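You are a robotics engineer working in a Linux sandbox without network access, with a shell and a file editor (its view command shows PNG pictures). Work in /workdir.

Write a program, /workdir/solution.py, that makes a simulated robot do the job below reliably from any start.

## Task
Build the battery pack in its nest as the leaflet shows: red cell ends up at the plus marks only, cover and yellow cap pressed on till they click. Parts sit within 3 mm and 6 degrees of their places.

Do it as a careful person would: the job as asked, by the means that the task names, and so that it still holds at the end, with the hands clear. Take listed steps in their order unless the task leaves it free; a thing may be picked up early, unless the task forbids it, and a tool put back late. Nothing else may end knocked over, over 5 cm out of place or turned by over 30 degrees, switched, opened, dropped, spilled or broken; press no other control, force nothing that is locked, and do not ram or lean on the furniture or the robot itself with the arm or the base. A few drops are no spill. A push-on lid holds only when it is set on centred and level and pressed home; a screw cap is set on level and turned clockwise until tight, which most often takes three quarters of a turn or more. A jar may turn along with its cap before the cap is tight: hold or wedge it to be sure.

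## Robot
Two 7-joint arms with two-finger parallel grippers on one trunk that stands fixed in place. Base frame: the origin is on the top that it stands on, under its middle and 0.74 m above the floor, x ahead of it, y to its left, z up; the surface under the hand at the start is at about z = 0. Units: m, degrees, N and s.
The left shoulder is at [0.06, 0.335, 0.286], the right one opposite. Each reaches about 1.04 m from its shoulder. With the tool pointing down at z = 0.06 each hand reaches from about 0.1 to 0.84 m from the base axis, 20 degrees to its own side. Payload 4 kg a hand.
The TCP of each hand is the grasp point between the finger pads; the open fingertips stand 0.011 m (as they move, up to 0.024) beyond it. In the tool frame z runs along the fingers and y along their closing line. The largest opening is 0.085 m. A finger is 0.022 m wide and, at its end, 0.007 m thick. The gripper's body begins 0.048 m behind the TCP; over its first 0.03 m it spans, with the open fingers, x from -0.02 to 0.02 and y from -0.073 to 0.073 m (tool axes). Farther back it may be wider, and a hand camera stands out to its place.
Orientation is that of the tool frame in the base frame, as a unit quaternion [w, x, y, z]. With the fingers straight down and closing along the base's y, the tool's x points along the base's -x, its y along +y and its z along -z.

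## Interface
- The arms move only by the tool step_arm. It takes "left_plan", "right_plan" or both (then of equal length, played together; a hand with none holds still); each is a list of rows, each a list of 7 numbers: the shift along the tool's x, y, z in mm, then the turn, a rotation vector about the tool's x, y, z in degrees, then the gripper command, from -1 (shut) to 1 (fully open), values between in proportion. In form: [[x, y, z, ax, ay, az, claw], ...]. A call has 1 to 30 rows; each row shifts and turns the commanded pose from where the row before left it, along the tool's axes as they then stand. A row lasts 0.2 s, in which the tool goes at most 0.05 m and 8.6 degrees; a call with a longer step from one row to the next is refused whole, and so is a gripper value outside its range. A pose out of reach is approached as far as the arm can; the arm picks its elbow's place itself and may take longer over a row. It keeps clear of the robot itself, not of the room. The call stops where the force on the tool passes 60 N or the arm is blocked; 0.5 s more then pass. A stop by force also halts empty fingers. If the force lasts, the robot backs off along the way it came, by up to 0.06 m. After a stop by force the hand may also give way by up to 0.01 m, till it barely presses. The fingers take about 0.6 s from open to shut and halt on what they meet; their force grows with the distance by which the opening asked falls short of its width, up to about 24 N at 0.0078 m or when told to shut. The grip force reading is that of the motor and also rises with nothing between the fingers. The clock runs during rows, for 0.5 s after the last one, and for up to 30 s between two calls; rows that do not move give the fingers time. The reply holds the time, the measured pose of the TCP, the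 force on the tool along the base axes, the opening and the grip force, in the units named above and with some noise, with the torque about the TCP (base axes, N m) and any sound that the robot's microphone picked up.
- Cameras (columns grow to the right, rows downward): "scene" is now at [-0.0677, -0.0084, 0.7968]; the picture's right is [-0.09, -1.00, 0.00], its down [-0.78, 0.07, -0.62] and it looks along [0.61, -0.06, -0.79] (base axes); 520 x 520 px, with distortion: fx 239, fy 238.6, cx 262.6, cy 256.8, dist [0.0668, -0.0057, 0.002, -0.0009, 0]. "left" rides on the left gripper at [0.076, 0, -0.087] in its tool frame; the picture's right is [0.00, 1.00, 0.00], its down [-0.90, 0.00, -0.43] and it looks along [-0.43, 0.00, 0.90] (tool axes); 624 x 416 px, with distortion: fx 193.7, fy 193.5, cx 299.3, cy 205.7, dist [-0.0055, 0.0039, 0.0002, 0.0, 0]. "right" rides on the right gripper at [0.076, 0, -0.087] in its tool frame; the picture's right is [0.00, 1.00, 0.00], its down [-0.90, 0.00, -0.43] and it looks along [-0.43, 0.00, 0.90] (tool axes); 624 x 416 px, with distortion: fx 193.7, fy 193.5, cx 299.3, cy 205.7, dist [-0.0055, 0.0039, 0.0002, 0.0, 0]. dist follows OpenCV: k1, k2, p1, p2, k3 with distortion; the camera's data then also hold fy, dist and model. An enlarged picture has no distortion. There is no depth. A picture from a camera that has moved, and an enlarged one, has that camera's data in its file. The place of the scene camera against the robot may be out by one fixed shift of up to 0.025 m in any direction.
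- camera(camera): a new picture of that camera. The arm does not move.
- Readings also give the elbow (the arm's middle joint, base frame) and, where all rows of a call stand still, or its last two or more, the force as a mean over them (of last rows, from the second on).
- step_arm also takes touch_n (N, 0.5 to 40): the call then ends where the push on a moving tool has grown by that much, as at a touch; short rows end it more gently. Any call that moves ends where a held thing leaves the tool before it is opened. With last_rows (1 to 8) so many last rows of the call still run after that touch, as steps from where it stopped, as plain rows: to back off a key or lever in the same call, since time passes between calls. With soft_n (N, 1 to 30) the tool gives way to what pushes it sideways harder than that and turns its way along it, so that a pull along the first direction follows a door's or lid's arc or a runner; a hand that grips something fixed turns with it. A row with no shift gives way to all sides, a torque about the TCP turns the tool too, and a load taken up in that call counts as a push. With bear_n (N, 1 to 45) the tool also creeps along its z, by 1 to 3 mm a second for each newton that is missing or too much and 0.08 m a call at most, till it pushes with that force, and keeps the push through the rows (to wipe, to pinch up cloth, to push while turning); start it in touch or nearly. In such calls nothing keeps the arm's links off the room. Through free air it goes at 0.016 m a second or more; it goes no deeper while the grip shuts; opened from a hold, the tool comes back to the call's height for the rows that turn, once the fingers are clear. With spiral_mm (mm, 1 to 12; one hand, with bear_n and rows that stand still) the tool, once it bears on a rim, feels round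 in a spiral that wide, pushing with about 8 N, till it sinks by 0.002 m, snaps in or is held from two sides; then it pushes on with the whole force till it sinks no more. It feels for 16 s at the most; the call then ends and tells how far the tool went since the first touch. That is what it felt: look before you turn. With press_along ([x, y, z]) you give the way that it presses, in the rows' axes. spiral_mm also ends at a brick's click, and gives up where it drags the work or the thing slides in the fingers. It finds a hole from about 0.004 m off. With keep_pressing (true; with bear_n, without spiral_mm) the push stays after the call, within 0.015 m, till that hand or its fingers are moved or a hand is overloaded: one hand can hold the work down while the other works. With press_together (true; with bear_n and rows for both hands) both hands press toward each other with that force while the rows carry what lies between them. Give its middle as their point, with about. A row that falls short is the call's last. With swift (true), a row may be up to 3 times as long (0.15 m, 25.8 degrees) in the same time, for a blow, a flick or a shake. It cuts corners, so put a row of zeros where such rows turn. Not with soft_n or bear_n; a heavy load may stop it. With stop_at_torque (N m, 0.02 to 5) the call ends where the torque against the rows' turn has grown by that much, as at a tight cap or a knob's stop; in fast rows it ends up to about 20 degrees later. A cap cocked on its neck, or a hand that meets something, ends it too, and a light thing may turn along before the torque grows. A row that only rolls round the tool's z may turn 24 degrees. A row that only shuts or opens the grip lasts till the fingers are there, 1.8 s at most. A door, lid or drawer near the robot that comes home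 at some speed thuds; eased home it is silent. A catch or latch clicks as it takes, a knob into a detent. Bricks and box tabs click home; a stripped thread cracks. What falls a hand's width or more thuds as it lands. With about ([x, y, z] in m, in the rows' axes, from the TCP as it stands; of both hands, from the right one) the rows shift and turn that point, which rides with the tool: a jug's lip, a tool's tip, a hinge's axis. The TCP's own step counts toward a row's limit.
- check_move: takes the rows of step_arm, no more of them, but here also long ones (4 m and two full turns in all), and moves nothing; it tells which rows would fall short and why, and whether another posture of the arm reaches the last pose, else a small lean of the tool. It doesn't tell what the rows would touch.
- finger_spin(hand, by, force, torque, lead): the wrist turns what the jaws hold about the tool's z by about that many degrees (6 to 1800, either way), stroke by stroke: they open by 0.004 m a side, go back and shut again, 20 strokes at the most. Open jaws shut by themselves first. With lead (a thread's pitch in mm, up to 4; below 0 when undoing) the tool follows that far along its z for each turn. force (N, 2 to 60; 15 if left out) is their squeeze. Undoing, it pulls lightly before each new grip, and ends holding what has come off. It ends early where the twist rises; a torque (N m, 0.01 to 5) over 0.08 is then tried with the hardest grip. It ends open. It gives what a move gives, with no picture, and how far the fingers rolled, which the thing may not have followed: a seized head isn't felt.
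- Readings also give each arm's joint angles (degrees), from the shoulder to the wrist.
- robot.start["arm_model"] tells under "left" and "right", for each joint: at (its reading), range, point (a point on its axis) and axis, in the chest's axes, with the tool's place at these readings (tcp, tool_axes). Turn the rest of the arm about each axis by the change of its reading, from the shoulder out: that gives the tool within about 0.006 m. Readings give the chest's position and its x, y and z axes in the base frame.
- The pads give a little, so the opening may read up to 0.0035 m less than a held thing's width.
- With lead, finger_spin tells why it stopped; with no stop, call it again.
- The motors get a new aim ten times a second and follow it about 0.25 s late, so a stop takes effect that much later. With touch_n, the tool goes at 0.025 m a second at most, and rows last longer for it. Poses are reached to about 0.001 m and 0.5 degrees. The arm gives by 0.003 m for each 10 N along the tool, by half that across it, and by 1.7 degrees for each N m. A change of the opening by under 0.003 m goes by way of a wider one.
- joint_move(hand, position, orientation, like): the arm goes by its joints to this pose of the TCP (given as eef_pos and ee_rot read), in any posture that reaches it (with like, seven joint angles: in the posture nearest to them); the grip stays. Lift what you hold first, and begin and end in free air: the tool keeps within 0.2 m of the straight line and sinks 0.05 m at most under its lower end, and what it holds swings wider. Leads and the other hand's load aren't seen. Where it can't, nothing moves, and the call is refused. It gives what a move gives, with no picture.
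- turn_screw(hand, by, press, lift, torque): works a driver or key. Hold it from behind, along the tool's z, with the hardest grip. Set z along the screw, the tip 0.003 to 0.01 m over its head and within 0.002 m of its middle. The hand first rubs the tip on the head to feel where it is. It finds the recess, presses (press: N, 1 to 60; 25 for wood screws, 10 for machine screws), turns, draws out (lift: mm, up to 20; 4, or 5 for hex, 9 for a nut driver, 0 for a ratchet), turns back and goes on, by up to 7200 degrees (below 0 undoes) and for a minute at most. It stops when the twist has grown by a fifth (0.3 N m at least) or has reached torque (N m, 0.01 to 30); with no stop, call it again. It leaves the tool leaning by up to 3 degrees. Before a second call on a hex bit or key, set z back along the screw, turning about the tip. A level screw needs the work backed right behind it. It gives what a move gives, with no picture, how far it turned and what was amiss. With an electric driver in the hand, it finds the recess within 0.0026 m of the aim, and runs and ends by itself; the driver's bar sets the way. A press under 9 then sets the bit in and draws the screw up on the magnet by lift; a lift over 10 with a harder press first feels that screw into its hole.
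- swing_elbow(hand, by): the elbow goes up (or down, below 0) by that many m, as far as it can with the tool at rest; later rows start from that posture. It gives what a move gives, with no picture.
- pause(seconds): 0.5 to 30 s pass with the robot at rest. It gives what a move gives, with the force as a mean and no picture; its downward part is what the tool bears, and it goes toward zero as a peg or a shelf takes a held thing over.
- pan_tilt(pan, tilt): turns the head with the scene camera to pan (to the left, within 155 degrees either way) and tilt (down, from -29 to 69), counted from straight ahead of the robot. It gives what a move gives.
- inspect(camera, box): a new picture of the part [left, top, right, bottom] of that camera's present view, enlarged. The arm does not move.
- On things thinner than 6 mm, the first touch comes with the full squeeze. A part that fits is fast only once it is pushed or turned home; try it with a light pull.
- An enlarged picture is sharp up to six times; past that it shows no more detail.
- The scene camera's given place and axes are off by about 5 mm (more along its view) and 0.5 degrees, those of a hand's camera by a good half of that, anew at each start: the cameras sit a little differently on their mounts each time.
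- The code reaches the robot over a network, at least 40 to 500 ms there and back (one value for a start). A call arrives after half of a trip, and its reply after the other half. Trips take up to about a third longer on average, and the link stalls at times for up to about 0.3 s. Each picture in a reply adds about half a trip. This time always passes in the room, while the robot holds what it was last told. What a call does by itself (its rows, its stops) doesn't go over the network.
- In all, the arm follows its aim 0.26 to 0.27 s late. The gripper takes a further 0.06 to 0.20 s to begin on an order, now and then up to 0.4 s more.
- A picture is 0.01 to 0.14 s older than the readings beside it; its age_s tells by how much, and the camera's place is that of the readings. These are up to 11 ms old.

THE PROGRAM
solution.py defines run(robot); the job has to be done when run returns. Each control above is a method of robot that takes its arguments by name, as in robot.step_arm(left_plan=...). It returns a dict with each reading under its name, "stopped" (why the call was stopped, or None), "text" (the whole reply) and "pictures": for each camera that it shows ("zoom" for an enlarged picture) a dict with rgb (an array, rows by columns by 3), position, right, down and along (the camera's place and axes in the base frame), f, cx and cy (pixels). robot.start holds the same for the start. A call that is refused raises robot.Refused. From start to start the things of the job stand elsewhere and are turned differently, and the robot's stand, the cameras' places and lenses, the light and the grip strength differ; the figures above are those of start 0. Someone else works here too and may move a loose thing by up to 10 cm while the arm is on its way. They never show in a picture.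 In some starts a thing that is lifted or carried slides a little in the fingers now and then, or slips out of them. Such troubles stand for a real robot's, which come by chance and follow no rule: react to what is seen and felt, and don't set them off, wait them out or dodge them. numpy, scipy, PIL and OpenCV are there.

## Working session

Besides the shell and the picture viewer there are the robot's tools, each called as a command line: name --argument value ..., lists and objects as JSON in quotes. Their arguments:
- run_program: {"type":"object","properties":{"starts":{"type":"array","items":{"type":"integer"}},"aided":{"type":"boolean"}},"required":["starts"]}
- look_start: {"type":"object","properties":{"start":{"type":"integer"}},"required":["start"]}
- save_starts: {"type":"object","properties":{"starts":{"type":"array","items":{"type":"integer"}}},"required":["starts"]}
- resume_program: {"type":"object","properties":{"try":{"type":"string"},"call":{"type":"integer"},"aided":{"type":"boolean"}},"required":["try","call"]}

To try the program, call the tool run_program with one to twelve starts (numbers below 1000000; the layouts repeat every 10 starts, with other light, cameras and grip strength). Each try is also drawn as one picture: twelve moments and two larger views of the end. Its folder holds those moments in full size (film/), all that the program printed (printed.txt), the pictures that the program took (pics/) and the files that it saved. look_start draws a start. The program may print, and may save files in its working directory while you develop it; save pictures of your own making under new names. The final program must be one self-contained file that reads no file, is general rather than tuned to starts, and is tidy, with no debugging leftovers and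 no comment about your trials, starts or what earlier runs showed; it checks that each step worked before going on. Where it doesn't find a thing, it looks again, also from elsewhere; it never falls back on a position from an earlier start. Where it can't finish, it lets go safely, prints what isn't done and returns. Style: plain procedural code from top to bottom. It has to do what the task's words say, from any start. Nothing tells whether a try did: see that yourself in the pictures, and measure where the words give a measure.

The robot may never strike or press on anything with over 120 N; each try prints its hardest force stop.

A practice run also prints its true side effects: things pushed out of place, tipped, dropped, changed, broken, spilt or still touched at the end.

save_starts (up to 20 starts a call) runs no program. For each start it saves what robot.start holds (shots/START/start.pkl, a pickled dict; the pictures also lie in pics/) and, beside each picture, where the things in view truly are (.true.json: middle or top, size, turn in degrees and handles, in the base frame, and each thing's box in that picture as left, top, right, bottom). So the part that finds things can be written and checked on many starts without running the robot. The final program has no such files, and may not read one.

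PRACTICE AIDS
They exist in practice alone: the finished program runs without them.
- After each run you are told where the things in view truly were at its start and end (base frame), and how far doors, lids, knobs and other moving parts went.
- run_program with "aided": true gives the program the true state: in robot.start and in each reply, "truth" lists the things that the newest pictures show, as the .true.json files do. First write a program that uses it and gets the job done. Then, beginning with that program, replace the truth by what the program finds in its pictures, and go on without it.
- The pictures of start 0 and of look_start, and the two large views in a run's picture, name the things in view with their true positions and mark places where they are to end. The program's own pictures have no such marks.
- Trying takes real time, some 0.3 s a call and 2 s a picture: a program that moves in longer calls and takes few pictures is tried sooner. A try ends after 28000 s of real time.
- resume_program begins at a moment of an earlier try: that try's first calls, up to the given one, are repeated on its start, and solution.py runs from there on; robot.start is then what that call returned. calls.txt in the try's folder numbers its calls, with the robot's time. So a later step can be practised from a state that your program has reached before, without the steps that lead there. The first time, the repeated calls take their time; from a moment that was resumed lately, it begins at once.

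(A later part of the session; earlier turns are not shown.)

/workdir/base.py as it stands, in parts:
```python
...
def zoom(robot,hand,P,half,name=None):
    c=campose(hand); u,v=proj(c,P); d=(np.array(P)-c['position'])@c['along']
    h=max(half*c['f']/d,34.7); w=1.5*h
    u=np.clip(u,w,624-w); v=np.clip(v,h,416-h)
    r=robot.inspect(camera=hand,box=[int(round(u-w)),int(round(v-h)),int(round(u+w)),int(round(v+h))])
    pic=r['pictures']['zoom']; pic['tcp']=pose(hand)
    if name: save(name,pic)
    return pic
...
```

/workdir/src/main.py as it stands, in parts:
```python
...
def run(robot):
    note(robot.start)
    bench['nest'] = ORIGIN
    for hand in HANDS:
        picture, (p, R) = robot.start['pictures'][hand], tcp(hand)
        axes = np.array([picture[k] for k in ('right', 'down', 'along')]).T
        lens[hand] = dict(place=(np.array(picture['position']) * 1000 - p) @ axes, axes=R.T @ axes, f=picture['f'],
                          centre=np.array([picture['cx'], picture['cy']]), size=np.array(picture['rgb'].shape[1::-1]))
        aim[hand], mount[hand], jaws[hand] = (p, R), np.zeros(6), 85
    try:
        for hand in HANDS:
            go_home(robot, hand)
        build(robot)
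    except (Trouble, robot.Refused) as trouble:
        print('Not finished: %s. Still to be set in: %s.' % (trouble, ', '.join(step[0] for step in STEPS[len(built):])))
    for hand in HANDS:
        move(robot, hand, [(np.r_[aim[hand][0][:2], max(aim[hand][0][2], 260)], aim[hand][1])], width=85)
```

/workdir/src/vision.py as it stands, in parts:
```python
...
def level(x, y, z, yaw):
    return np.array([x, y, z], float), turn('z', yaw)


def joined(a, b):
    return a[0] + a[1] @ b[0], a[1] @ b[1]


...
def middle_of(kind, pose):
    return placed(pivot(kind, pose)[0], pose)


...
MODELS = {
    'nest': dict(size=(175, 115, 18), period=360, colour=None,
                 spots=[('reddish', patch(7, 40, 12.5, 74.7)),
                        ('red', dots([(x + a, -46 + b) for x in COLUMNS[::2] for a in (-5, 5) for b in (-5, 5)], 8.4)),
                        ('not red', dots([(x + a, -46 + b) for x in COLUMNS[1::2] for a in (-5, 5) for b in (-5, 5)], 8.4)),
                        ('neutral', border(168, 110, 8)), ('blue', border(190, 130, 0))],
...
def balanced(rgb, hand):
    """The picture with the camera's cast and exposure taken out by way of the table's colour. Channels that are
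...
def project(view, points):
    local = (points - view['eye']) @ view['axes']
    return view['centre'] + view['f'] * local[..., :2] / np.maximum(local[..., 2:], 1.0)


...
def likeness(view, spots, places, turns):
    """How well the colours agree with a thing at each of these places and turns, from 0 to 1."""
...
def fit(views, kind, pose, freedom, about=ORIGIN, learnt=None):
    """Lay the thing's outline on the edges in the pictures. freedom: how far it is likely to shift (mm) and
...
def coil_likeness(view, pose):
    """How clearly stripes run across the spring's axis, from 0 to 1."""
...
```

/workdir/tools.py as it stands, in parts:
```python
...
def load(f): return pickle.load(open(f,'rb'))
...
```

run_program --starts '[71,72,73,74,75,76,77,78,79,80,81,82]'

```text
start 71: the program ran to its end; ended at 708 s after 377 calls; force stops 0; side effects: none; picture: runs/032_start71/film.png
truly, at the start (base frame, m): pack shell middle [0.389, -0.217, 0.012], turned 107.0 degrees; pack cell middle [0.462, -0.216, 0.039], turned 90.0 degrees; pack cell middle [0.462, -0.3, 0.039], turned 90.0 degrees; pack cell middle [0.462, -0.258, 0.039], turned 90.0 degrees; pack cell middle [0.462, -0.342, 0.039], turned 90.0 degrees; pack cell middle [0.462, -0.384, 0.039], turned 90.0 degrees; pack cell middle [0.508, -0.258, 0.039], turned 90.0 degrees; pack cell middle [0.508, -0.216, 0.039], turned 90.0 degrees; pack cell middle [0.508, -0.3, 0.039], turned 90.0 degrees; pack cell middle [0.508, -0.342, 0.039], turned 90.0 degrees; pack cell middle [0.508, -0.384, 0.039], turned 90.0 degrees; cell frame middle [0.285, -0.274, 0.008], turned 93.0 degrees; narrow bus plate middle [0.562, 0.079, 0.012], turned 91.0 degrees; wide bus plate middle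 [0.561, 0.131, 0.012], turned 91.0 degrees; wide bus plate middle [0.56, 0.192, 0.012], turned 91.0 degrees; protection board middle [0.404, 0.148, 0.011], turned 65.0 degrees
truly, at the end (base frame, m): pack shell middle [0.425, -0.05, 0.02], turned 90.0 degrees; pack cell middle [0.413, -0.093, 0.043], turned 91.0 degrees; pack cell middle [0.413, -0.05, 0.043], turned 91.0 degrees; pack cell middle [0.438, -0.071, 0.043], turned 90.0 degrees; pack cell middle [0.438, -0.028, 0.043], turned 90.0 degrees; pack cell middle [0.412, -0.007, 0.043], turned 91.0 degrees; pack cell middle [0.438, -0.093, 0.043], turned 91.0 degrees; pack cell middle [0.413, -0.071, 0.043], turned 90.0 degrees; pack cell middle [0.413, -0.028, 0.043], turned 90.0 degrees; pack cell middle [0.438, -0.05, 0.043], turned 91.0 degrees; pack cell middle [0.437, -0.007, 0.043], turned 90.0 degrees; cell frame middle [0.425, -0.05, 0.074], turned 90.0 degrees; narrow bus plate middle [0.426, -0.093, 0.085], turned 90.0 degrees; wide bus plate middle [0.425, -0.061, 0.085], turned 90.0 degrees; wide bus plate middle [0.426, -0.018, 0.085], turned 90.0 degrees; protection board middle [0.426, -0.049, 0.092], turned 90.0 degrees

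start 72: the program ran to its end; ended at 627 s after 357 calls; force stops 0; side effects: none; picture: runs/032_start72/film.png
truly, at the start (base frame, m): pack shell middle [0.382, -0.235, 0.012], turned 107.0 degrees; pack cell middle [0.462, -0.216, 0.039], turned 90.0 degrees; pack cell middle [0.462, -0.3, 0.039], turned 90.0 degrees; pack cell middle [0.462, -0.258, 0.039], turned 90.0 degrees; pack cell middle [0.462, -0.342, 0.039], turned 90.0 degrees; pack cell middle [0.462, -0.384, 0.039], turned 90.0 degrees; pack cell middle [0.508, -0.258, 0.039], turned 90.0 degrees; pack cell middle [0.508, -0.216, 0.039], turned 90.0 degrees; pack cell middle [0.508, -0.3, 0.039], turned 90.0 degrees; pack cell middle [0.508, -0.342, 0.039], turned 90.0 degrees; pack cell middle [0.508, -0.384, 0.039], turned 90.0 degrees; cell frame middle [0.336, -0.385, 0.008], turned 101.0 degrees; narrow bus plate middle [0.472, 0.159, 0.012], turned 72.0 degrees; wide bus plate middle [0.489, 0.208, 0.012], turned 72.0 degrees; wide bus plate middle [0.508, 0.266, 0.012], turned 72.0 degrees; protection board middle [0.362, 0.177, 0.011], turned 90.0 degrees
truly, at the end (base frame, m): pack shell middle [0.425, -0.049, 0.02], turned 90.0 degrees; pack cell middle [0.413, -0.092, 0.043], turned 90.0 degrees; pack cell middle [0.413, -0.049, 0.043], turned 90.0 degrees; pack cell middle [0.438, -0.071, 0.043], turned 90.0 degrees; pack cell middle [0.438, -0.028, 0.043], turned 90.0 degrees; pack cell middle [0.413, -0.006, 0.043], turned 91.0 degrees; pack cell middle [0.438, -0.092, 0.043], turned 90.0 degrees; pack cell middle [0.413, -0.071, 0.043], turned 90.0 degrees; pack cell middle [0.413, -0.028, 0.043], turned 90.0 degrees; pack cell middle [0.438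, -0.05, 0.043], turned 91.0 degrees; pack cell middle [0.438, -0.007, 0.043], turned 90.0 degrees; cell frame middle [0.426, -0.049, 0.074], turned 90.0 degrees; narrow bus plate middle [0.426, -0.093, 0.085], turned 90.0 degrees; wide bus plate middle [0.426, -0.061, 0.085], turned 90.0 degrees; wide bus plate middle [0.425, -0.018, 0.085], turned 90.0 degrees; protection board middle [0.426, -0.05, 0.092], turned 89.0 degrees

start 73: the program ran to its end; ended at 672 s after 342 calls; force stops 0; side effects: none; picture: runs/032_start73/film.png
truly, at the start (base frame, m): pack shell middle [0.35, -0.228, 0.012], turned 101.0 degrees; pack cell middle [0.462, -0.216, 0.039], turned 90.0 degrees; pack cell middle [0.462, -0.3, 0.039], turned 90.0 degrees; pack cell middle [0.462, -0.258, 0.039], turned 90.0 degrees; pack cell middle [0.462, -0.342, 0.039], turned 90.0 degrees; pack cell middle [0.462, -0.384, 0.039], turned 90.0 degrees; pack cell middle [0.508, -0.258, 0.039], turned 90.0 degrees; pack cell middle [0.508, -0.216, 0.039], turned 90.0 degrees; pack cell middle [0.508, -0.3, 0.039], turned 90.0 degrees; pack cell middle [0.508, -0.342, 0.039], turned 90.0 degrees; pack cell middle [0.508, -0.384, 0.039], turned 90.0 degrees; cell frame middle [0.327, -0.415, 0.008], turned 122.0 degrees; narrow bus plate middle [0.56, 0.082, 0.012], turned 98.0 degrees; wide bus plate middle [0.552, 0.133, 0.012], turned 98.0 degrees; wide bus plate middle [0.543, 0.193, 0.012], turned 98.0 degrees; protection board middle [0.37, 0.169, 0.011], turned 79.0 degrees
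truly, at the end (base frame, m): pack shell middle [0.425, -0.05, 0.02], turned 90.0 degrees; pack cell middle [0.413, -0.093, 0.043], turned 91.0 degrees; pack cell middle [0.413, -0.05, 0.043], turned 91.0 degrees; pack cell middle [0.438, -0.071, 0.043], turned 90.0 degrees; pack cell middle [0.438, -0.028, 0.043], turned 91.0 degrees; pack cell middle [0.413, -0.007, 0.043], turned 90.0 degrees; pack cell middle [0.438, -0.093, 0.043], turned 90.0 degrees; pack cell middle [0.413, -0.071, 0.043], turned 90.0 degrees; pack cell middle [0.413, -0.028, 0.043], turned 89.0 degrees; pack cell middle [0.438, -0.05, 0.043], turned 91.0 degrees; pack cell middle [0.438, -0.007, 0.043], turned 90.0 degrees; cell frame middle [0.426, -0.05, 0.074], turned 90.0 degrees; narrow bus plate middle [0.426, -0.093, 0.085], turned 90.0 degrees; wide bus plate middle [0.426, -0.061, 0.085], turned 90.0 degrees; wide bus plate middle [0.426, -0.018, 0.085], turned 90.0 degrees; protection board middle [0.426, -0.05, 0.092], turned 90.0 degrees

start 74: the program ran to its end; ended at 668 s after 342 calls; force stops 0; side effects: none; picture: runs/032_start74/film.png
truly, at the start (base frame, m): pack shell middle [0.386, -0.237, 0.012], turned 83.0 degrees; pack cell middle [0.462, -0.216, 0.039], turned 90.0 degrees; pack cell middle [0.462, -0.3, 0.039], turned 90.0 degrees; pack cell middle [0.462, -0.258, 0.039], turned 90.0 degrees; pack cell middle [0.462, -0.342, 0.039], turned 90.0 degrees; pack cell middle [0.462, -0.384, 0.039], turned 90.0 degrees; pack cell middle [0.508, -0.258, 0.039], turned 90.0 degrees; pack cell middle [0.508, -0.216, 0.039], turned 90.0 degrees; pack cell middle [0.508, -0.3, 0.039], turned 90.0 degrees; pack cell middle [0.508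, -0.342, 0.039], turned 90.0 degrees; pack cell middle [0.508, -0.384, 0.039], turned 90.0 degrees; cell frame middle [0.252, -0.367, 0.008], turned 93.0 degrees; narrow bus plate middle [0.55, 0.006, 0.012], turned 91.0 degrees; wide bus plate middle [0.549, 0.058, 0.012], turned 91.0 degrees; wide bus plate middle [0.549, 0.119, 0.012], turned 91.0 degrees; protection board middle [0.408, 0.138, 0.011], turned 86.0 degrees
truly, at the end (base frame, m): pack shell middle [0.426, -0.05, 0.02], turned 90.0 degrees; pack cell middle [0.414, -0.093, 0.043], turned 90.0 degrees; pack cell middle [0.413, -0.05, 0.043], turned 90.0 degrees; pack cell middle [0.438, -0.071, 0.043], turned 90.0 degrees; pack cell middle [0.438, -0.028, 0.043], turned 90.0 degrees; pack cell middle [0.413, -0.007, 0.043], turned 90.0 degrees; pack cell middle [0.438, -0.093, 0.043], turned 90.0 degrees; pack cell middle [0.413, -0.071, 0.043], turned 90.0 degrees; pack cell middle [0.413, -0.028, 0.043], turned 90.0 degrees; pack cell middle [0.438, -0.05, 0.043], turned 90.0 degrees; pack cell middle [0.438, -0.006, 0.043], turned 90.0 degrees; cell frame middle [0.426, -0.05, 0.074], turned 90.0 degrees; narrow bus plate middle [0.426, -0.093, 0.085], turned 90.0 degrees; wide bus plate middle [0.425, -0.061, 0.085], turned 90.0 degrees; wide bus plate middle [0.425, -0.018, 0.085], turned 90.0 degrees; protection board middle [0.426, -0.05, 0.092], turned 89.0 degrees

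start 75: the program ran to its end; ended at 852 s after 378 calls; force stops 0; side effects: none; picture: runs/032_start75/film.png
truly, at the start (base frame, m): pack shell middle [0.375, -0.123, 0.012], turned 98.0 degrees; pack cell middle [0.462, -0.116, 0.039], turned 90.0 degrees; pack cell middle [0.462, -0.2, 0.039], turned 90.0 degrees; pack cell middle [0.462, -0.158, 0.039], turned 90.0 degrees; pack cell middle [0.462, -0.242, 0.039], turned 90.0 degrees; pack cell middle [0.462, -0.284, 0.039], turned 90.0 degrees; pack cell middle [0.508, -0.158, 0.039], turned 90.0 degrees; pack cell middle [0.508, -0.116, 0.039], turned 90.0 degrees; pack cell middle [0.508, -0.2, 0.039], turned 90.0 degrees; pack cell middle [0.508, -0.242, 0.039], turned 90.0 degrees; pack cell middle [0.508, -0.284, 0.039], turned 90.0 degrees; cell frame middle [0.326, -0.31, 0.008], turned 77.0 degrees; narrow bus plate middle [0.558, 0.243, 0.012], turned 97.0 degrees; wide bus plate middle [0.552, 0.295, 0.012], turned 97.0 degrees; wide bus plate middle [0.544, 0.355, 0.012], turned 97.0 degrees; protection board middle [0.367, 0.228, 0.011], turned 77.0 degrees
truly, at the end (base frame, m): pack shell middle [0.425, 0.051, 0.02], turned 90.0 degrees; pack cell middle [0.413, 0.008, 0.043], turned 45.0 degrees; pack cell middle [0.413, 0.05, 0.043], turned 90.0 degrees; pack cell middle [0.438, 0.029, 0.043], turned 56.0 degrees; pack cell middle [0.438, 0.072, 0.043], turned 90.0 degrees; pack cell middle [0.413, 0.093, 0.043], turned 79.0 degrees; pack cell middle [0.438, 0.008, 0.043], turned 90.0 degrees; pack cell middle [0.413, 0.029, 0.043], turned 46.0 degrees; pack cell middle [0.413, 0.072, 0.043], turned 91.0 degrees; pack cell middle [0.438, 0.051, 0.043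], turned 91.0 degrees; pack cell middle [0.438, 0.094, 0.043], turned 91.0 degrees; cell frame middle [0.426, 0.05, 0.074], turned 90.0 degrees; narrow bus plate middle [0.426, 0.007, 0.085], turned 90.0 degrees; wide bus plate middle [0.426, 0.039, 0.085], turned 91.0 degrees; wide bus plate middle [0.426, 0.083, 0.085], turned 90.0 degrees; protection board middle [0.426, 0.05, 0.092], turned 90.0 degrees
shell: stopped in row 10 (right hand): the held thing left the tool; the commanded pose is now the measured one
wide plate: the wide plate could not be lifted

start 76: the program ran to its end; ended at 658 s after 366 calls; force stops 0; side effects: none; picture: runs/032_start76/film.png
truly, at the start (base frame, m): pack shell middle [0.38, -0.096, 0.012], turned 90.0 degrees; pack cell middle [0.462, -0.116, 0.039], turned 90.0 degrees; pack cell middle [0.462, -0.2, 0.039], turned 90.0 degrees; pack cell middle [0.462, -0.158, 0.039], turned 90.0 degrees; pack cell middle [0.462, -0.242, 0.039], turned 90.0 degrees; pack cell middle [0.462, -0.284, 0.039], turned 90.0 degrees; pack cell middle [0.508, -0.158, 0.039], turned 90.0 degrees; pack cell middle [0.508, -0.116, 0.039], turned 90.0 degrees; pack cell middle [0.508, -0.2, 0.039], turned 90.0 degrees; pack cell middle [0.508, -0.242, 0.039], turned 90.0 degrees; pack cell middle [0.508, -0.284, 0.039], turned 90.0 degrees; cell frame middle [0.367, -0.31, 0.008], turned 90.0 degrees; narrow bus plate middle [0.483, 0.256, 0.012], turned 78.0 degrees; wide bus plate middle [0.494, 0.307, 0.012], turned 78.0 degrees; wide bus plate middle [0.506, 0.367, 0.012], turned 78.0 degrees; protection board middle [0.365, 0.255, 0.011], turned 93.0 degrees
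truly, at the end (base frame, m): pack shell middle [0.426, 0.051, 0.02], turned 90.0 degrees; pack cell middle [0.413, 0.007, 0.043], turned 45.0 degrees; pack cell middle [0.413, 0.051, 0.043], turned 90.0 degrees; pack cell middle [0.438, 0.029, 0.043], turned 46.0 degrees; pack cell middle [0.438, 0.072, 0.043], turned 90.0 degrees; pack cell middle [0.413, 0.094, 0.043], turned 90.0 degrees; pack cell middle [0.438, 0.008, 0.043], turned 90.0 degrees; pack cell middle [0.413, 0.029, 0.043], turned 45.0 degrees; pack cell middle [0.413, 0.072, 0.043], turned 90.0 degrees; pack cell middle [0.438, 0.051, 0.043], turned 90.0 degrees; pack cell middle [0.438, 0.093, 0.043], turned 90.0 degrees; cell frame middle [0.426, 0.051, 0.074], turned 90.0 degrees; narrow bus plate middle [0.426, 0.008, 0.085], turned 90.0 degrees; wide bus plate middle [0.426, 0.041, 0.085], turned 90.0 degrees; wide bus plate middle [0.426, 0.083, 0.085], turned 90.0 degrees; protection board middle [0.426, 0.051, 0.092], turned 90.0 degrees

start 77: the program ran to its end; ended at 646 s after 355 calls; force stops 0; side effects: none; picture: runs/032_start77/film.png
truly, at the start (base frame, m): pack shell middle [0.348, -0.064, 0.012], turned 114.0 degrees; pack cell middle [0.462, -0.116, 0.039], turned 90.0 degrees; pack cell middle [0.462, -0.2, 0.039], turned 90.0 degrees; pack cell middle [0.462, -0.158, 0.039], turned 90.0 degrees; pack cell middle [0.462, -0.242, 0.039], turned 90.0 degrees; pack cell middle [0.462, -0.284, 0.039], turned 90.0 degrees; pack cell middle [0.508, -0.158, 0.039], turned 90.0 degrees; pack cell middle [0.508, -0.116, 0.039], turned 90.0 degrees; pack cell middle [0.508, -0.2, 0.039], turned 90.0 degrees; pack cell middle [0.508, -0.242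, 0.039], turned 90.0 degrees; pack cell middle [0.508, -0.284, 0.039], turned 90.0 degrees; cell frame middle [0.289, -0.313, 0.008], turned 79.0 degrees; narrow bus plate middle [0.461, 0.246, 0.012], turned 87.0 degrees; wide bus plate middle [0.463, 0.298, 0.012], turned 87.0 degrees; wide bus plate middle [0.466, 0.359, 0.012], turned 87.0 degrees; protection board middle [0.328, 0.158, 0.011], turned 97.0 degrees
truly, at the end (base frame, m): pack shell middle [0.425, 0.05, 0.02], turned 90.0 degrees; pack cell middle [0.413, 0.007, 0.043], turned 46.0 degrees; pack cell middle [0.413, 0.05, 0.043], turned 90.0 degrees; pack cell middle [0.438, 0.029, 0.043], turned 44.0 degrees; pack cell middle [0.438, 0.072, 0.043], turned 90.0 degrees; pack cell middle [0.413, 0.094, 0.043], turned 90.0 degrees; pack cell middle [0.438, 0.007, 0.043], turned 90.0 degrees; pack cell middle [0.413, 0.029, 0.043], turned 45.0 degrees; pack cell middle [0.413, 0.072, 0.043], turned 90.0 degrees; pack cell middle [0.438, 0.05, 0.043], turned 90.0 degrees; pack cell middle [0.438, 0.093, 0.043], turned 90.0 degrees; cell frame middle [0.425, 0.05, 0.074], turned 90.0 degrees; narrow bus plate middle [0.425, 0.007, 0.085], turned 90.0 degrees; wide bus plate middle [0.425, 0.039, 0.085], turned 90.0 degrees; wide bus plate middle [0.425, 0.083, 0.085], turned 90.0 degrees; protection board middle [0.425, 0.05, 0.092], turned 90.0 degrees

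start 78: the program ran to its end; ended at 1028 s after 460 calls; force stops 0; side effects: none; picture: runs/032_start78/film.png
truly, at the start (base frame, m): pack shell middle [0.384, -0.244, 0.012], turned 74.0 degrees; pack cell middle [0.462, -0.216, 0.039], turned 90.0 degrees; pack cell middle [0.462, -0.3, 0.039], turned 90.0 degrees; pack cell middle [0.462, -0.258, 0.039], turned 90.0 degrees; pack cell middle [0.462, -0.342, 0.039], turned 90.0 degrees; pack cell middle [0.462, -0.384, 0.039], turned 90.0 degrees; pack cell middle [0.508, -0.258, 0.039], turned 90.0 degrees; pack cell middle [0.508, -0.216, 0.039], turned 90.0 degrees; pack cell middle [0.508, -0.3, 0.039], turned 90.0 degrees; pack cell middle [0.508, -0.342, 0.039], turned 90.0 degrees; pack cell middle [0.508, -0.384, 0.039], turned 90.0 degrees; cell frame middle [0.275, -0.351, 0.008], turned 72.0 degrees; narrow bus plate middle [0.562, 0.07, 0.012], turned 113.0 degrees; wide bus plate middle [0.542, 0.118, 0.012], turned 113.0 degrees; wide bus plate middle [0.518, 0.174, 0.012], turned 113.0 degrees; protection board middle [0.365, 0.099, 0.011], turned 83.0 degrees
truly, at the end (base frame, m): pack shell middle [0.426, -0.049, 0.02], turned 90.0 degrees; pack cell middle [0.413, -0.092, 0.043], turned 91.0 degrees; pack cell middle [0.413, -0.049, 0.043], turned 91.0 degrees; pack cell middle [0.438, -0.07, 0.043], turned 90.0 degrees; pack cell middle [0.438, -0.027, 0.043], turned 79.0 degrees; pack cell middle [0.438, -0.092, 0.043], turned 91.0 degrees; pack cell middle [0.413, -0.07, 0.043], turned 90.0 degrees; pack cell middle [0.413, -0.027, 0.043], turned 90.0 degrees; pack cell middle [0.438, -0.049, 0.043], turned 90.0 degrees; pack cell middle [0.438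, -0.006, 0.043], turned 90.0 degrees; narrow bus plate middle [0.426, -0.091, 0.085], turned 90.0 degrees; wide bus plate middle [0.426, -0.06, 0.085], turned 90.0 degrees; wide bus plate middle [0.426, -0.017, 0.085], turned 90.0 degrees; protection board middle [0.425, -0.049, 0.092], turned 90.0 degrees; latch spring middle [0.426, -0.006, 0.089], turned -71.0 degrees; release key middle [0.427, -0.006, 0.096], turned 90.0 degrees
spring: stopped in row 11 (left hand): the held thing left the tool; the commanded pose is now the measured one
spring: stopped in row 27 (right hand): the held thing left the tool; the commanded pose is now the measured one

start 79: the program ran to its end; ended at 1057 s after 552 calls; force stops 0; side effects: none; picture: runs/032_start79/film.png
truly, at the start (base frame, m): pack shell middle [0.328, -0.332, 0.012], turned 105.0 degrees; pack cell middle [0.462, -0.316, 0.039], turned 90.0 degrees; pack cell middle [0.462, -0.4, 0.039], turned 90.0 degrees; pack cell middle [0.462, -0.358, 0.039], turned 90.0 degrees; pack cell middle [0.462, -0.442, 0.039], turned 90.0 degrees; pack cell middle [0.462, -0.484, 0.039], turned 90.0 degrees; pack cell middle [0.508, -0.358, 0.039], turned 90.0 degrees; pack cell middle [0.508, -0.316, 0.039], turned 90.0 degrees; pack cell middle [0.508, -0.4, 0.039], turned 90.0 degrees; pack cell middle [0.508, -0.442, 0.039], turned 90.0 degrees; pack cell middle [0.508, -0.484, 0.039], turned 90.0 degrees; cell frame middle [0.336, -0.5, 0.008], turned 59.0 degrees; narrow bus plate middle [0.504, -0.004, 0.012], turned 85.0 degrees; wide bus plate middle [0.508, 0.048, 0.012], turned 85.0 degrees; wide bus plate middle [0.513, 0.109, 0.012], turned 85.0 degrees; protection board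 middle [0.374, 0.059, 0.011], turned 76.0 degrees
truly, at the end (base frame, m): pack shell middle [0.425, -0.15, 0.02], turned 90.0 degrees; pack cell middle [0.413, -0.193, 0.043], turned 90.0 degrees; pack cell middle [0.412, -0.15, 0.043], turned 34.0 degrees; pack cell middle [0.438, -0.171, 0.043], turned 90.0 degrees; pack cell middle [0.438, -0.128, 0.043], turned 91.0 degrees; pack cell middle [0.412, -0.107, 0.043], turned 90.0 degrees; pack cell middle [0.437, -0.193, 0.043], turned 90.0 degrees; pack cell middle [0.413, -0.171, 0.043], turned 90.0 degrees; pack cell middle [0.412, -0.129, 0.043], turned 89.0 degrees; pack cell middle [0.437, -0.15, 0.043], turned 82.0 degrees; pack cell middle [0.438, -0.107, 0.043], turned 90.0 degrees; cell frame middle [0.425, -0.15, 0.074], turned 90.0 degrees; narrow bus plate middle [0.425, -0.192, 0.085], turned 90.0 degrees; wide bus plate middle [0.426, -0.161, 0.085], turned 90.0 degrees; wide bus plate middle [0.425, -0.118, 0.085], turned 90.0 degrees; protection board middle [0.425, -0.151, 0.092], turned 91.0 degrees
cell 3: stopped in row 7 (right hand): the held thing left the tool; the commanded pose is now the measured one
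cell 3: the cell 3 could not be lifted
cell 3: the cell 3 could not be lifted
spring: stopped in row 11 (left hand): the held thing left the tool; the commanded pose is now the measured one

start 80: the program ran to its end; ended at 860 s after 409 calls; force stops 0; side effects: none; picture: runs/032_start80/film.png
truly, at the start (base frame, m): pack shell middle [0.387, -0.227, 0.012], turned 84.0 degrees; pack cell middle [0.462, -0.216, 0.039], turned 90.0 degrees; pack cell middle [0.462, -0.3, 0.039], turned 90.0 degrees; pack cell middle [0.462, -0.258, 0.039], turned 90.0 degrees; pack cell middle [0.462, -0.342, 0.039], turned 90.0 degrees; pack cell middle [0.462, -0.384, 0.039], turned 90.0 degrees; pack cell middle [0.508, -0.258, 0.039], turned 90.0 degrees; pack cell middle [0.508, -0.216, 0.039], turned 90.0 degrees; pack cell middle [0.508, -0.3, 0.039], turned 90.0 degrees; pack cell middle [0.508, -0.342, 0.039], turned 90.0 degrees; pack cell middle [0.508, -0.384, 0.039], turned 90.0 degrees; cell frame middle [0.355, -0.433, 0.008], turned 55.0 degrees; narrow bus plate middle [0.524, 0.086, 0.012], turned 86.0 degrees; wide bus plate middle [0.528, 0.138, 0.012], turned 86.0 degrees; wide bus plate middle [0.532, 0.198, 0.012], turned 86.0 degrees; protection board middle [0.4, 0.163, 0.011], turned 76.0 degrees
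truly, at the end (base frame, m): pack shell middle [0.426, -0.05, 0.02], turned 90.0 degrees; pack cell middle [0.414, -0.093, 0.043], turned 74.0 degrees; pack cell middle [0.413, -0.049, 0.043], turned 90.0 degrees; pack cell middle [0.438, -0.071, 0.043], turned 90.0 degrees; pack cell middle [0.438, -0.028, 0.043], turned 91.0 degrees; pack cell middle [0.413, -0.007, 0.043], turned 90.0 degrees; pack cell middle [0.438, -0.093, 0.043], turned 90.0 degrees; pack cell middle [0.413, -0.072, 0.043], turned 89.0 degrees; pack cell middle [0.413, -0.028, 0.043], turned 90.0 degrees; pack cell middle [0.438, -0.05, 0.043], turned 77.0 degrees; pack cell middle [0.438, -0.007, 0.043], turned 90.0 degrees; cell frame middle [0.426, -0.05, 0.074], turned 90.0 degrees; narrow bus plate middle [0.425, -0.093, 0.085], turned 91.0 degrees; wide bus plate middle [0.425, -0.06, 0.085], turned 90.0 degrees; wide bus plate middle [0.425, -0.017, 0.085], turned 90.0 degrees; protection board middle [0.426, -0.05, 0.092], turned 90.0 degrees
cell 1: the cell 1 could not be lifted
wide plate: stopped in row 14 (left hand): the held thing left the tool; the commanded pose is now the measured one

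start 81: the program ran to its end; ended at 719 s after 366 calls; force stops 0; side effects: none; picture: runs/032_start81/film.png
truly, at the start (base frame, m): pack shell middle [0.389, -0.217, 0.012], turned 107.0 degrees; pack cell middle [0.462, -0.216, 0.039], turned 90.0 degrees; pack cell middle [0.462, -0.3, 0.039], turned 90.0 degrees; pack cell middle [0.462, -0.258, 0.039], turned 90.0 degrees; pack cell middle [0.462, -0.342, 0.039], turned 90.0 degrees; pack cell middle [0.462, -0.384, 0.039], turned 90.0 degrees; pack cell middle [0.508, -0.258, 0.039], turned 90.0 degrees; pack cell middle [0.508, -0.216, 0.039], turned 90.0 degrees; pack cell middle [0.508, -0.3, 0.039], turned 90.0 degrees; pack cell middle [0.508, -0.342, 0.039], turned 90.0 degrees; pack cell middle [0.508, -0.384, 0.039], turned 90.0 degrees; cell frame middle [0.285, -0.274, 0.008], turned 93.0 degrees; narrow bus plate middle [0.562, 0.079, 0.012], turned 91.0 degrees; wide bus plate middle [0.561, 0.131, 0.012], turned 91.0 degrees; wide bus plate middle [0.56, 0.192, 0.012], turned 91.0 degrees; protection board middle [0.404, 0.148, 0.011], turned 65.0 degrees
truly, at the end (base frame, m): pack shell middle [0.425, -0.049, 0.02], turned 90.0 degrees; pack cell middle [0.413, -0.092, 0.043], turned 90.0 degrees; pack cell middle [0.413, -0.049, 0.043], turned 90.0 degrees; pack cell middle [0.438, -0.071, 0.043], turned 90.0 degrees; pack cell middle [0.438, -0.028, 0.043], turned 90.0 degrees; pack cell middle [0.438, -0.092, 0.043], turned 90.0 degrees; pack cell middle [0.413, -0.071, 0.043], turned 90.0 degrees; pack cell middle [0.412, -0.028, 0.043], turned 90.0 degrees; pack cell middle [0.437, -0.049, 0.043], turned 90.0 degrees; pack cell middle [0.437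, -0.006, 0.043], turned 90.0 degrees; narrow bus plate middle [0.425, -0.093, 0.085], turned 90.0 degrees; wide bus plate middle [0.425, -0.061, 0.085], turned 90.0 degrees; wide bus plate middle [0.425, -0.018, 0.085], turned 90.0 degrees; protection board middle [0.426, -0.051, 0.092], turned 90.0 degrees; latch spring middle [0.425, -0.008, 0.089], turned 2.0 degrees; release key middle [0.426, -0.007, 0.096], turned 89.0 degrees

start 82: the program ran to its end; ended at 759 s after 365 calls; force stops 0; side effects: none; picture: runs/032_start82/film.png
truly, at the start (base frame, m): pack shell middle [0.382, -0.235, 0.012], turned 107.0 degrees; pack cell middle [0.462, -0.216, 0.039], turned 90.0 degrees; pack cell middle [0.462, -0.3, 0.039], turned 90.0 degrees; pack cell middle [0.462, -0.258, 0.039], turned 90.0 degrees; pack cell middle [0.462, -0.342, 0.039], turned 90.0 degrees; pack cell middle [0.462, -0.384, 0.039], turned 90.0 degrees; pack cell middle [0.508, -0.258, 0.039], turned 90.0 degrees; pack cell middle [0.508, -0.216, 0.039], turned 90.0 degrees; pack cell middle [0.508, -0.3, 0.039], turned 90.0 degrees; pack cell middle [0.508, -0.342, 0.039], turned 90.0 degrees; pack cell middle [0.508, -0.384, 0.039], turned 90.0 degrees; cell frame middle [0.336, -0.385, 0.008], turned 101.0 degrees; narrow bus plate middle [0.472, 0.159, 0.012], turned 72.0 degrees; wide bus plate middle [0.489, 0.208, 0.012], turned 72.0 degrees; wide bus plate middle [0.508, 0.266, 0.012], turned 72.0 degrees; protection board middle [0.362, 0.177, 0.011], turned 90.0 degrees
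truly, at the end (base frame, m): pack shell middle [0.425, -0.05, 0.02], turned 90.0 degrees; pack cell middle [0.412, -0.093, 0.043], turned 90.0 degrees; pack cell middle [0.413, -0.05, 0.043], turned 90.0 degrees; pack cell middle [0.437, -0.071, 0.043], turned 90.0 degrees; pack cell middle [0.437, -0.028, 0.043], turned 90.0 degrees; pack cell middle [0.437, -0.093, 0.043], turned 90.0 degrees; pack cell middle [0.412, -0.071, 0.043], turned 90.0 degrees; pack cell middle [0.412, -0.028, 0.043], turned 90.0 degrees; pack cell middle [0.437, -0.05, 0.043], turned 90.0 degrees; pack cell middle [0.437, -0.006, 0.043], turned 90.0 degrees; cell frame middle [0.425, -0.05, 0.074], turned 90.0 degrees; narrow bus plate middle [0.425, -0.093, 0.085], turned 90.0 degrees; wide bus plate middle [0.424, -0.061, 0.085], turned 90.0 degrees; wide bus plate middle [0.425, -0.019, 0.085], turned 90.0 degrees; protection board middle [0.425, -0.05, 0.092], turned 90.0 degrees; latch spring middle [0.425, -0.008, 0.089], turned -18.0 degrees
```

```bash
cd /workdir && cp solution.py tmp/solution_032.py && cat > tmp/ends.py <<'EOF'
import sys,glob,cv2,numpy as np
ims=[]
for d in sorted(glob.glob('runs/%s*'%sys.argv[1])):
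    im=cv2.imread(d+'/film.png')[600:,660:1260].copy(); im=cv2.resize(im,(480,320),interpolation=cv2.INTER_AREA)
    cv2.putText(im,d[5:],(5,20),0,0.6,(0,0,255),2); ims.append(im)
while len(ims)%3: ims.append(ims[0]*0)
cv2.imwrite('tmp/m.png',np.vstack([np.hstack(ims[k:k+3]) for k in range(0,len(ims),3)]))
ims=[]
for d in sorted(glob.glob('runs/%s*'%sys.argv[1])):
    im=cv2.imread(sorted(glob.glob(d+'/pics/*zoom.png'),key=lambda f:int(f.split('/')[-1].split('_')[0]))[-1]); im=cv2.resize(im,(390,260),interpolation=cv2.INTER_AREA)
    cv2.putText(im,d[5:],(5,20),0,0.6,(0,0,255),2); ims.append(im)
while len(ims)%4: ims.append(ims[0]*0)
cv2.imwrite('tmp/m2.png',np.vstack([np.hstack(ims[k:k+4]) for k in range(0,len(ims),4)]))
EOF
python tmp/ends.py 032; ls runs/032_start71; tail -12 runs/032_start71/calls.txt | cut -c1-200; grep -c snap runs/032_*/calls.txt
```

```text
calls.txt
film
film.png
pics
printed.txt
solution.py
366 692.0 s step_arm
367 693.5 s step_arm
368 695.0 s step_arm
369 696.5 s step_arm
370 697.9 s step_arm
371 699.4 s step_arm
372 700.6 s step_arm
373 702.3 s step_arm
374 704.2 s step_arm
375 704.4 s inspect
376 706.1 s step_arm
377 708.0 s step_arm
runs/032_start71/calls.txt:0
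runs/032_start72/calls.txt:0
runs/032_start73/calls.txt:0
runs/032_start74/calls.txt:0
runs/032_start75/calls.txt:0
runs/032_start76/calls.txt:0
runs/032_start77/calls.txt:0
runs/032_start78/calls.txt:0
runs/032_start79/calls.txt:0
runs/032_start80/calls.txt:0
runs/032_start81/calls.txt:0
runs/032_start82/calls.txt:0
```

View /workdir/tmp/m.png

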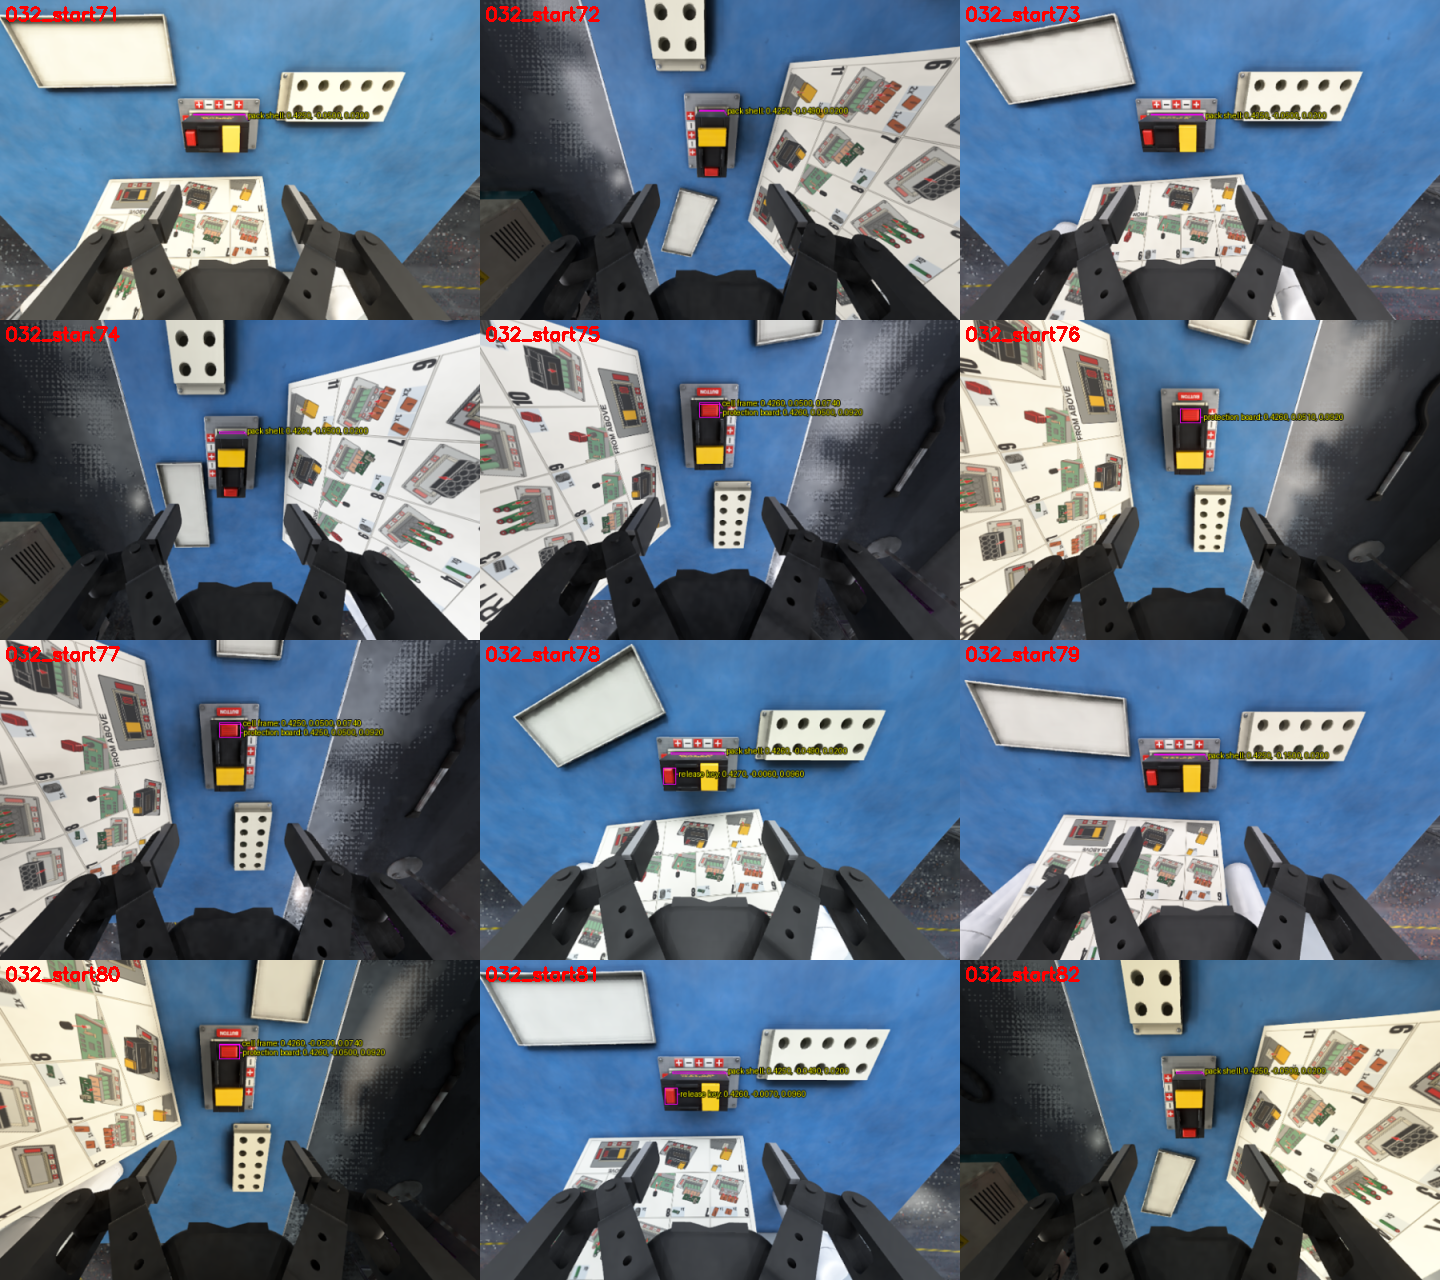

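View /workdir/tmp/m2.png

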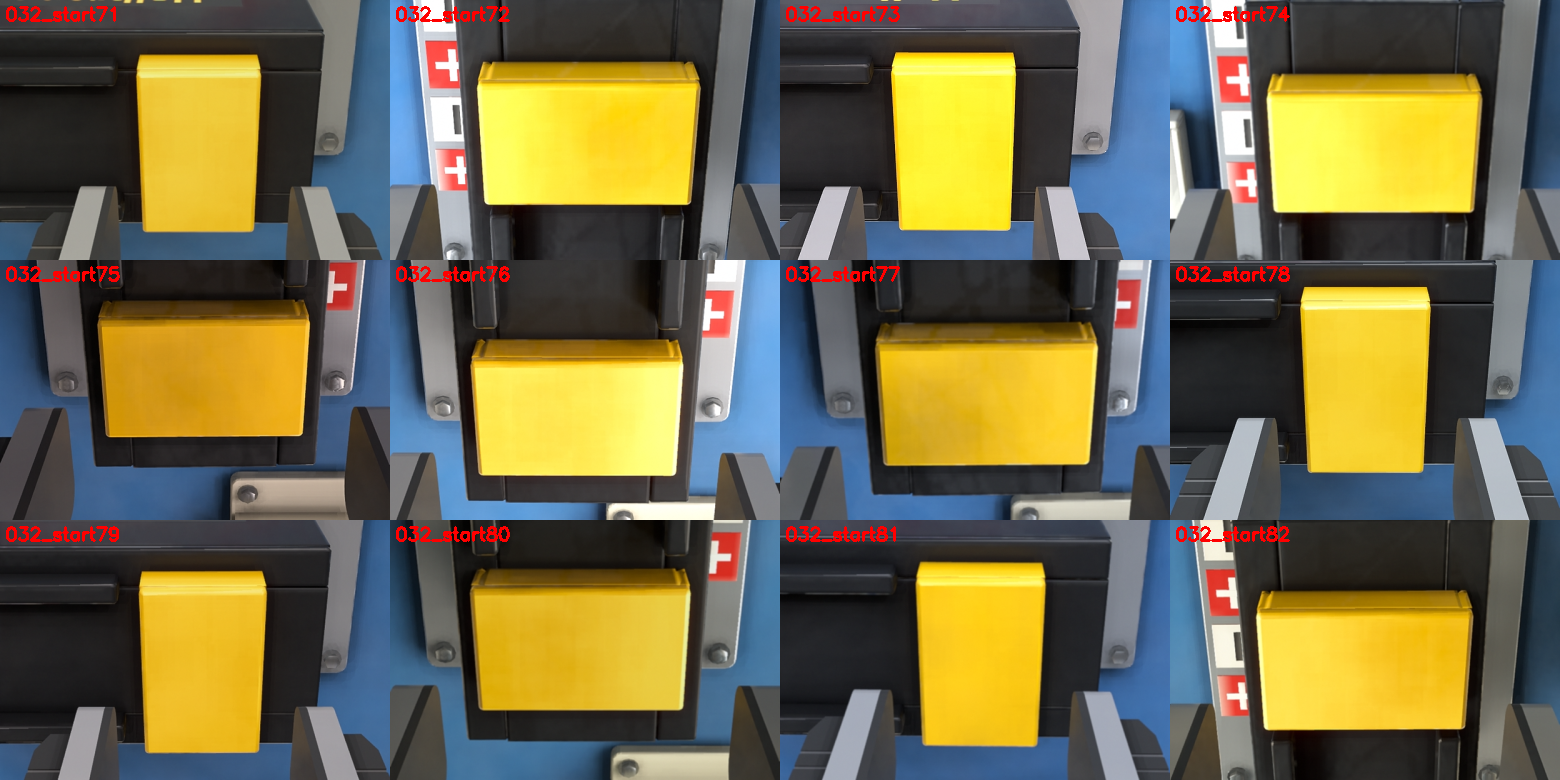

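```bash
cd /workdir && cat > tmp/pol.py <<'EOF'
import sys,glob,json
exec(open('tmp/solution_032.py').read())
ims=[];ims2=[]
for d in sorted(glob.glob('runs/%s*'%sys.argv[1])):
    s=int(d.split('start')[1]); y={5:50,6:50,7:50,9:-150}.get(s%10,-50); nest=level(425.5,y,0,90); best={'frame':(0,),'spring':(0,)}
    for f in glob.glob(d+'/pics/*zoom.png'):
        j=json.load(open(f[:-3]+'json')); v=dict(eye=np.array(j['position'])*1000,axes=np.array([j[k] for k in ('right','down','along')]).T,f=j['f'],centre=np.array([j['cx'],j['cy']]),colours={})
        for kind,pose in (('frame',joined(nest,level(0,0,66,0))),('spring',joined(nest,level(43,0,83,0)))):
            c=project(v,middle_of(kind,pose))
            if np.linalg.norm(c-[312,208])>150 and kind=='frame' or np.linalg.norm(v['eye']-pose[0])>260: continue
            rgb=cv2.imread(f)[...,::-1]; v['image']=balanced(rgb,'x'); v['covered']=np.zeros(rgb.shape[:2],bool)
            if kind=='frame': sc=likeness(v,MODELS[kind]['spots'],pose[0][None],pose[1][None])[0]
            else: sc=coil_likeness(v,pose)*likeness(v,MODELS[kind]['spots'],pose[0][None],pose[1][None])[0]*(np.linalg.norm(c-np.array(rgb.shape[1::-1])/2)<120)
            if sc>best[kind][0]: best[kind]=(sc,f)
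    for kind,L in (('frame',ims),('spring',ims2)):
        im=cv2.resize(cv2.imread(best[kind][1]),(330,220) if kind=='frame' else (220,146),interpolation=cv2.INTER_AREA); cv2.putText(im,str(s),(5,20),0,0.6,(255,0,255),2); L.append(im)
while len(ims)%4: ims.append(ims[0]*0)
while len(ims2)%6: ims2.append(ims2[0]*0)
cv2.imwrite('tmp/m.png',np.vstack([np.hstack(ims[k:k+4]) for k in range(0,len(ims),4)]+[np.hstack(ims2[k:k+6]) for k in range(0,len(ims2),6)]))
EOF
timeout 500 python tmp/pol.py 032
```

```text
(no output)
```

View /workdir/tmp/m.png

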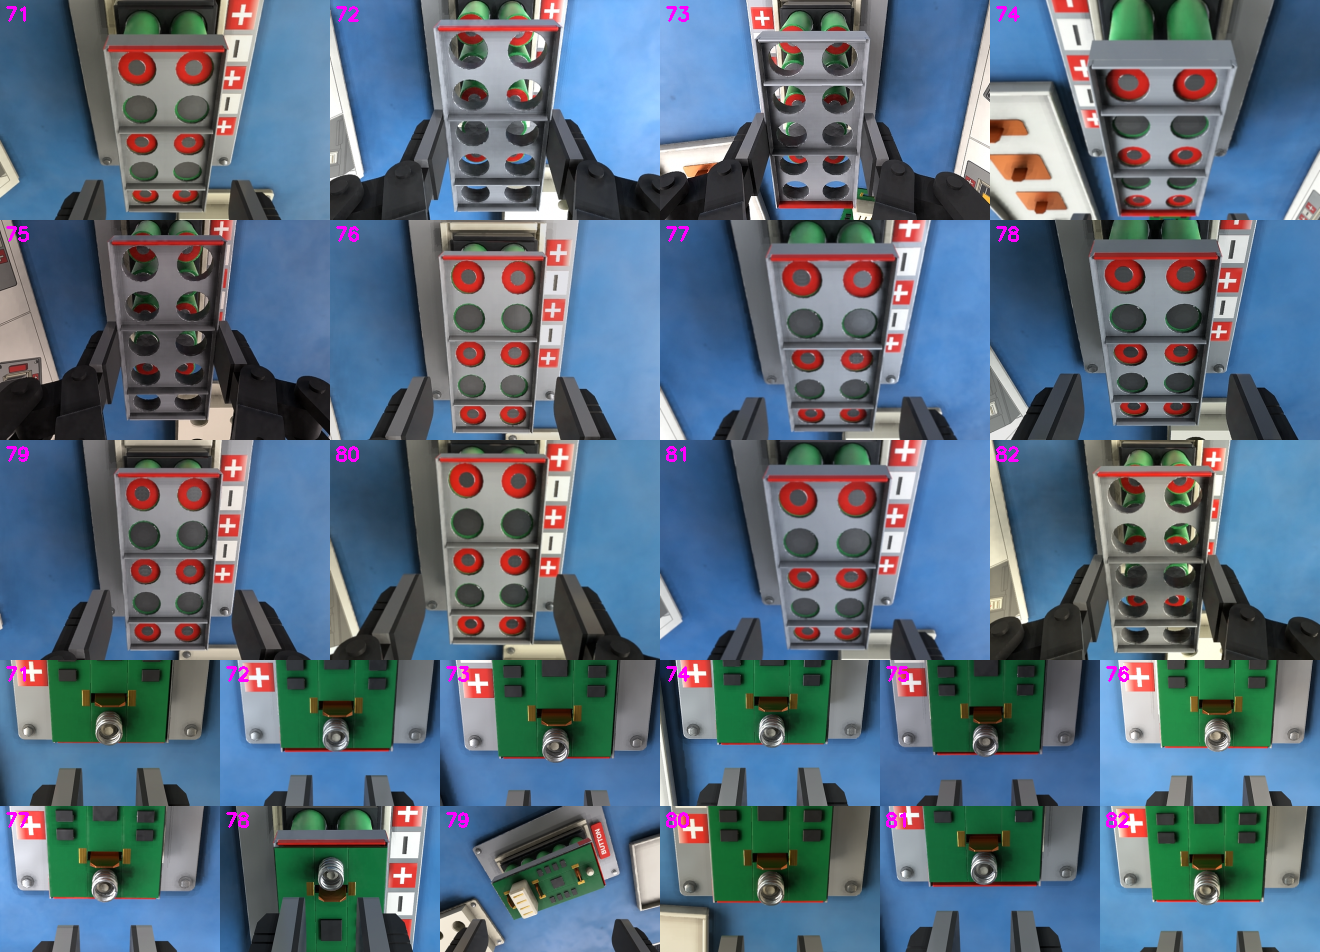

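```bash
cd /workdir && sed -i "s|            if sc>best\[kind\]\[0\]: best\[kind\]=(sc,f)|            if kind=='frame': sc*=(v['eye'][2]>0) and float(json.load(open(f[:-3]+'json')).get('f'))>0\n            if kind=='spring' and abs(v['eye'][2]-215)>45: continue\n            if sc>best[kind][0]: best[kind]=(sc,f)|" tmp/pol.py && cat >> tmp/pol.py <<'EOF'
EOF
python - <<'EOF'
import re
s=open('/workdir/tmp/pol.py').read()
s=s.replace("if kind=='frame': sc=likeness(v,MODELS[kind]['spots'],pose[0][None],pose[1][None])[0]","if kind=='frame': v['solids']=[]; sc=likeness(v,MODELS[kind]['spots'],pose[0][None],pose[1][None])[0]; sc=sc>.15 and fit([v],kind,pose,(2,2,0,0,0,2))[1]")
open('/workdir/tmp/pol.py','w').write(s)
EOF
cat > tmp/pol2.py <<'EOF'
s=open('tmp/pol.py').read().replace("sorted(glob.glob('runs/%s*'%sys.argv[1]))","['runs/'+a for a in sys.argv[1:]]")
exec(s)
EOF
timeout 500 python tmp/pol2.py 032_start72 032_start73 032_start75 032_start82 032_start79
```

```text
(no output)
```

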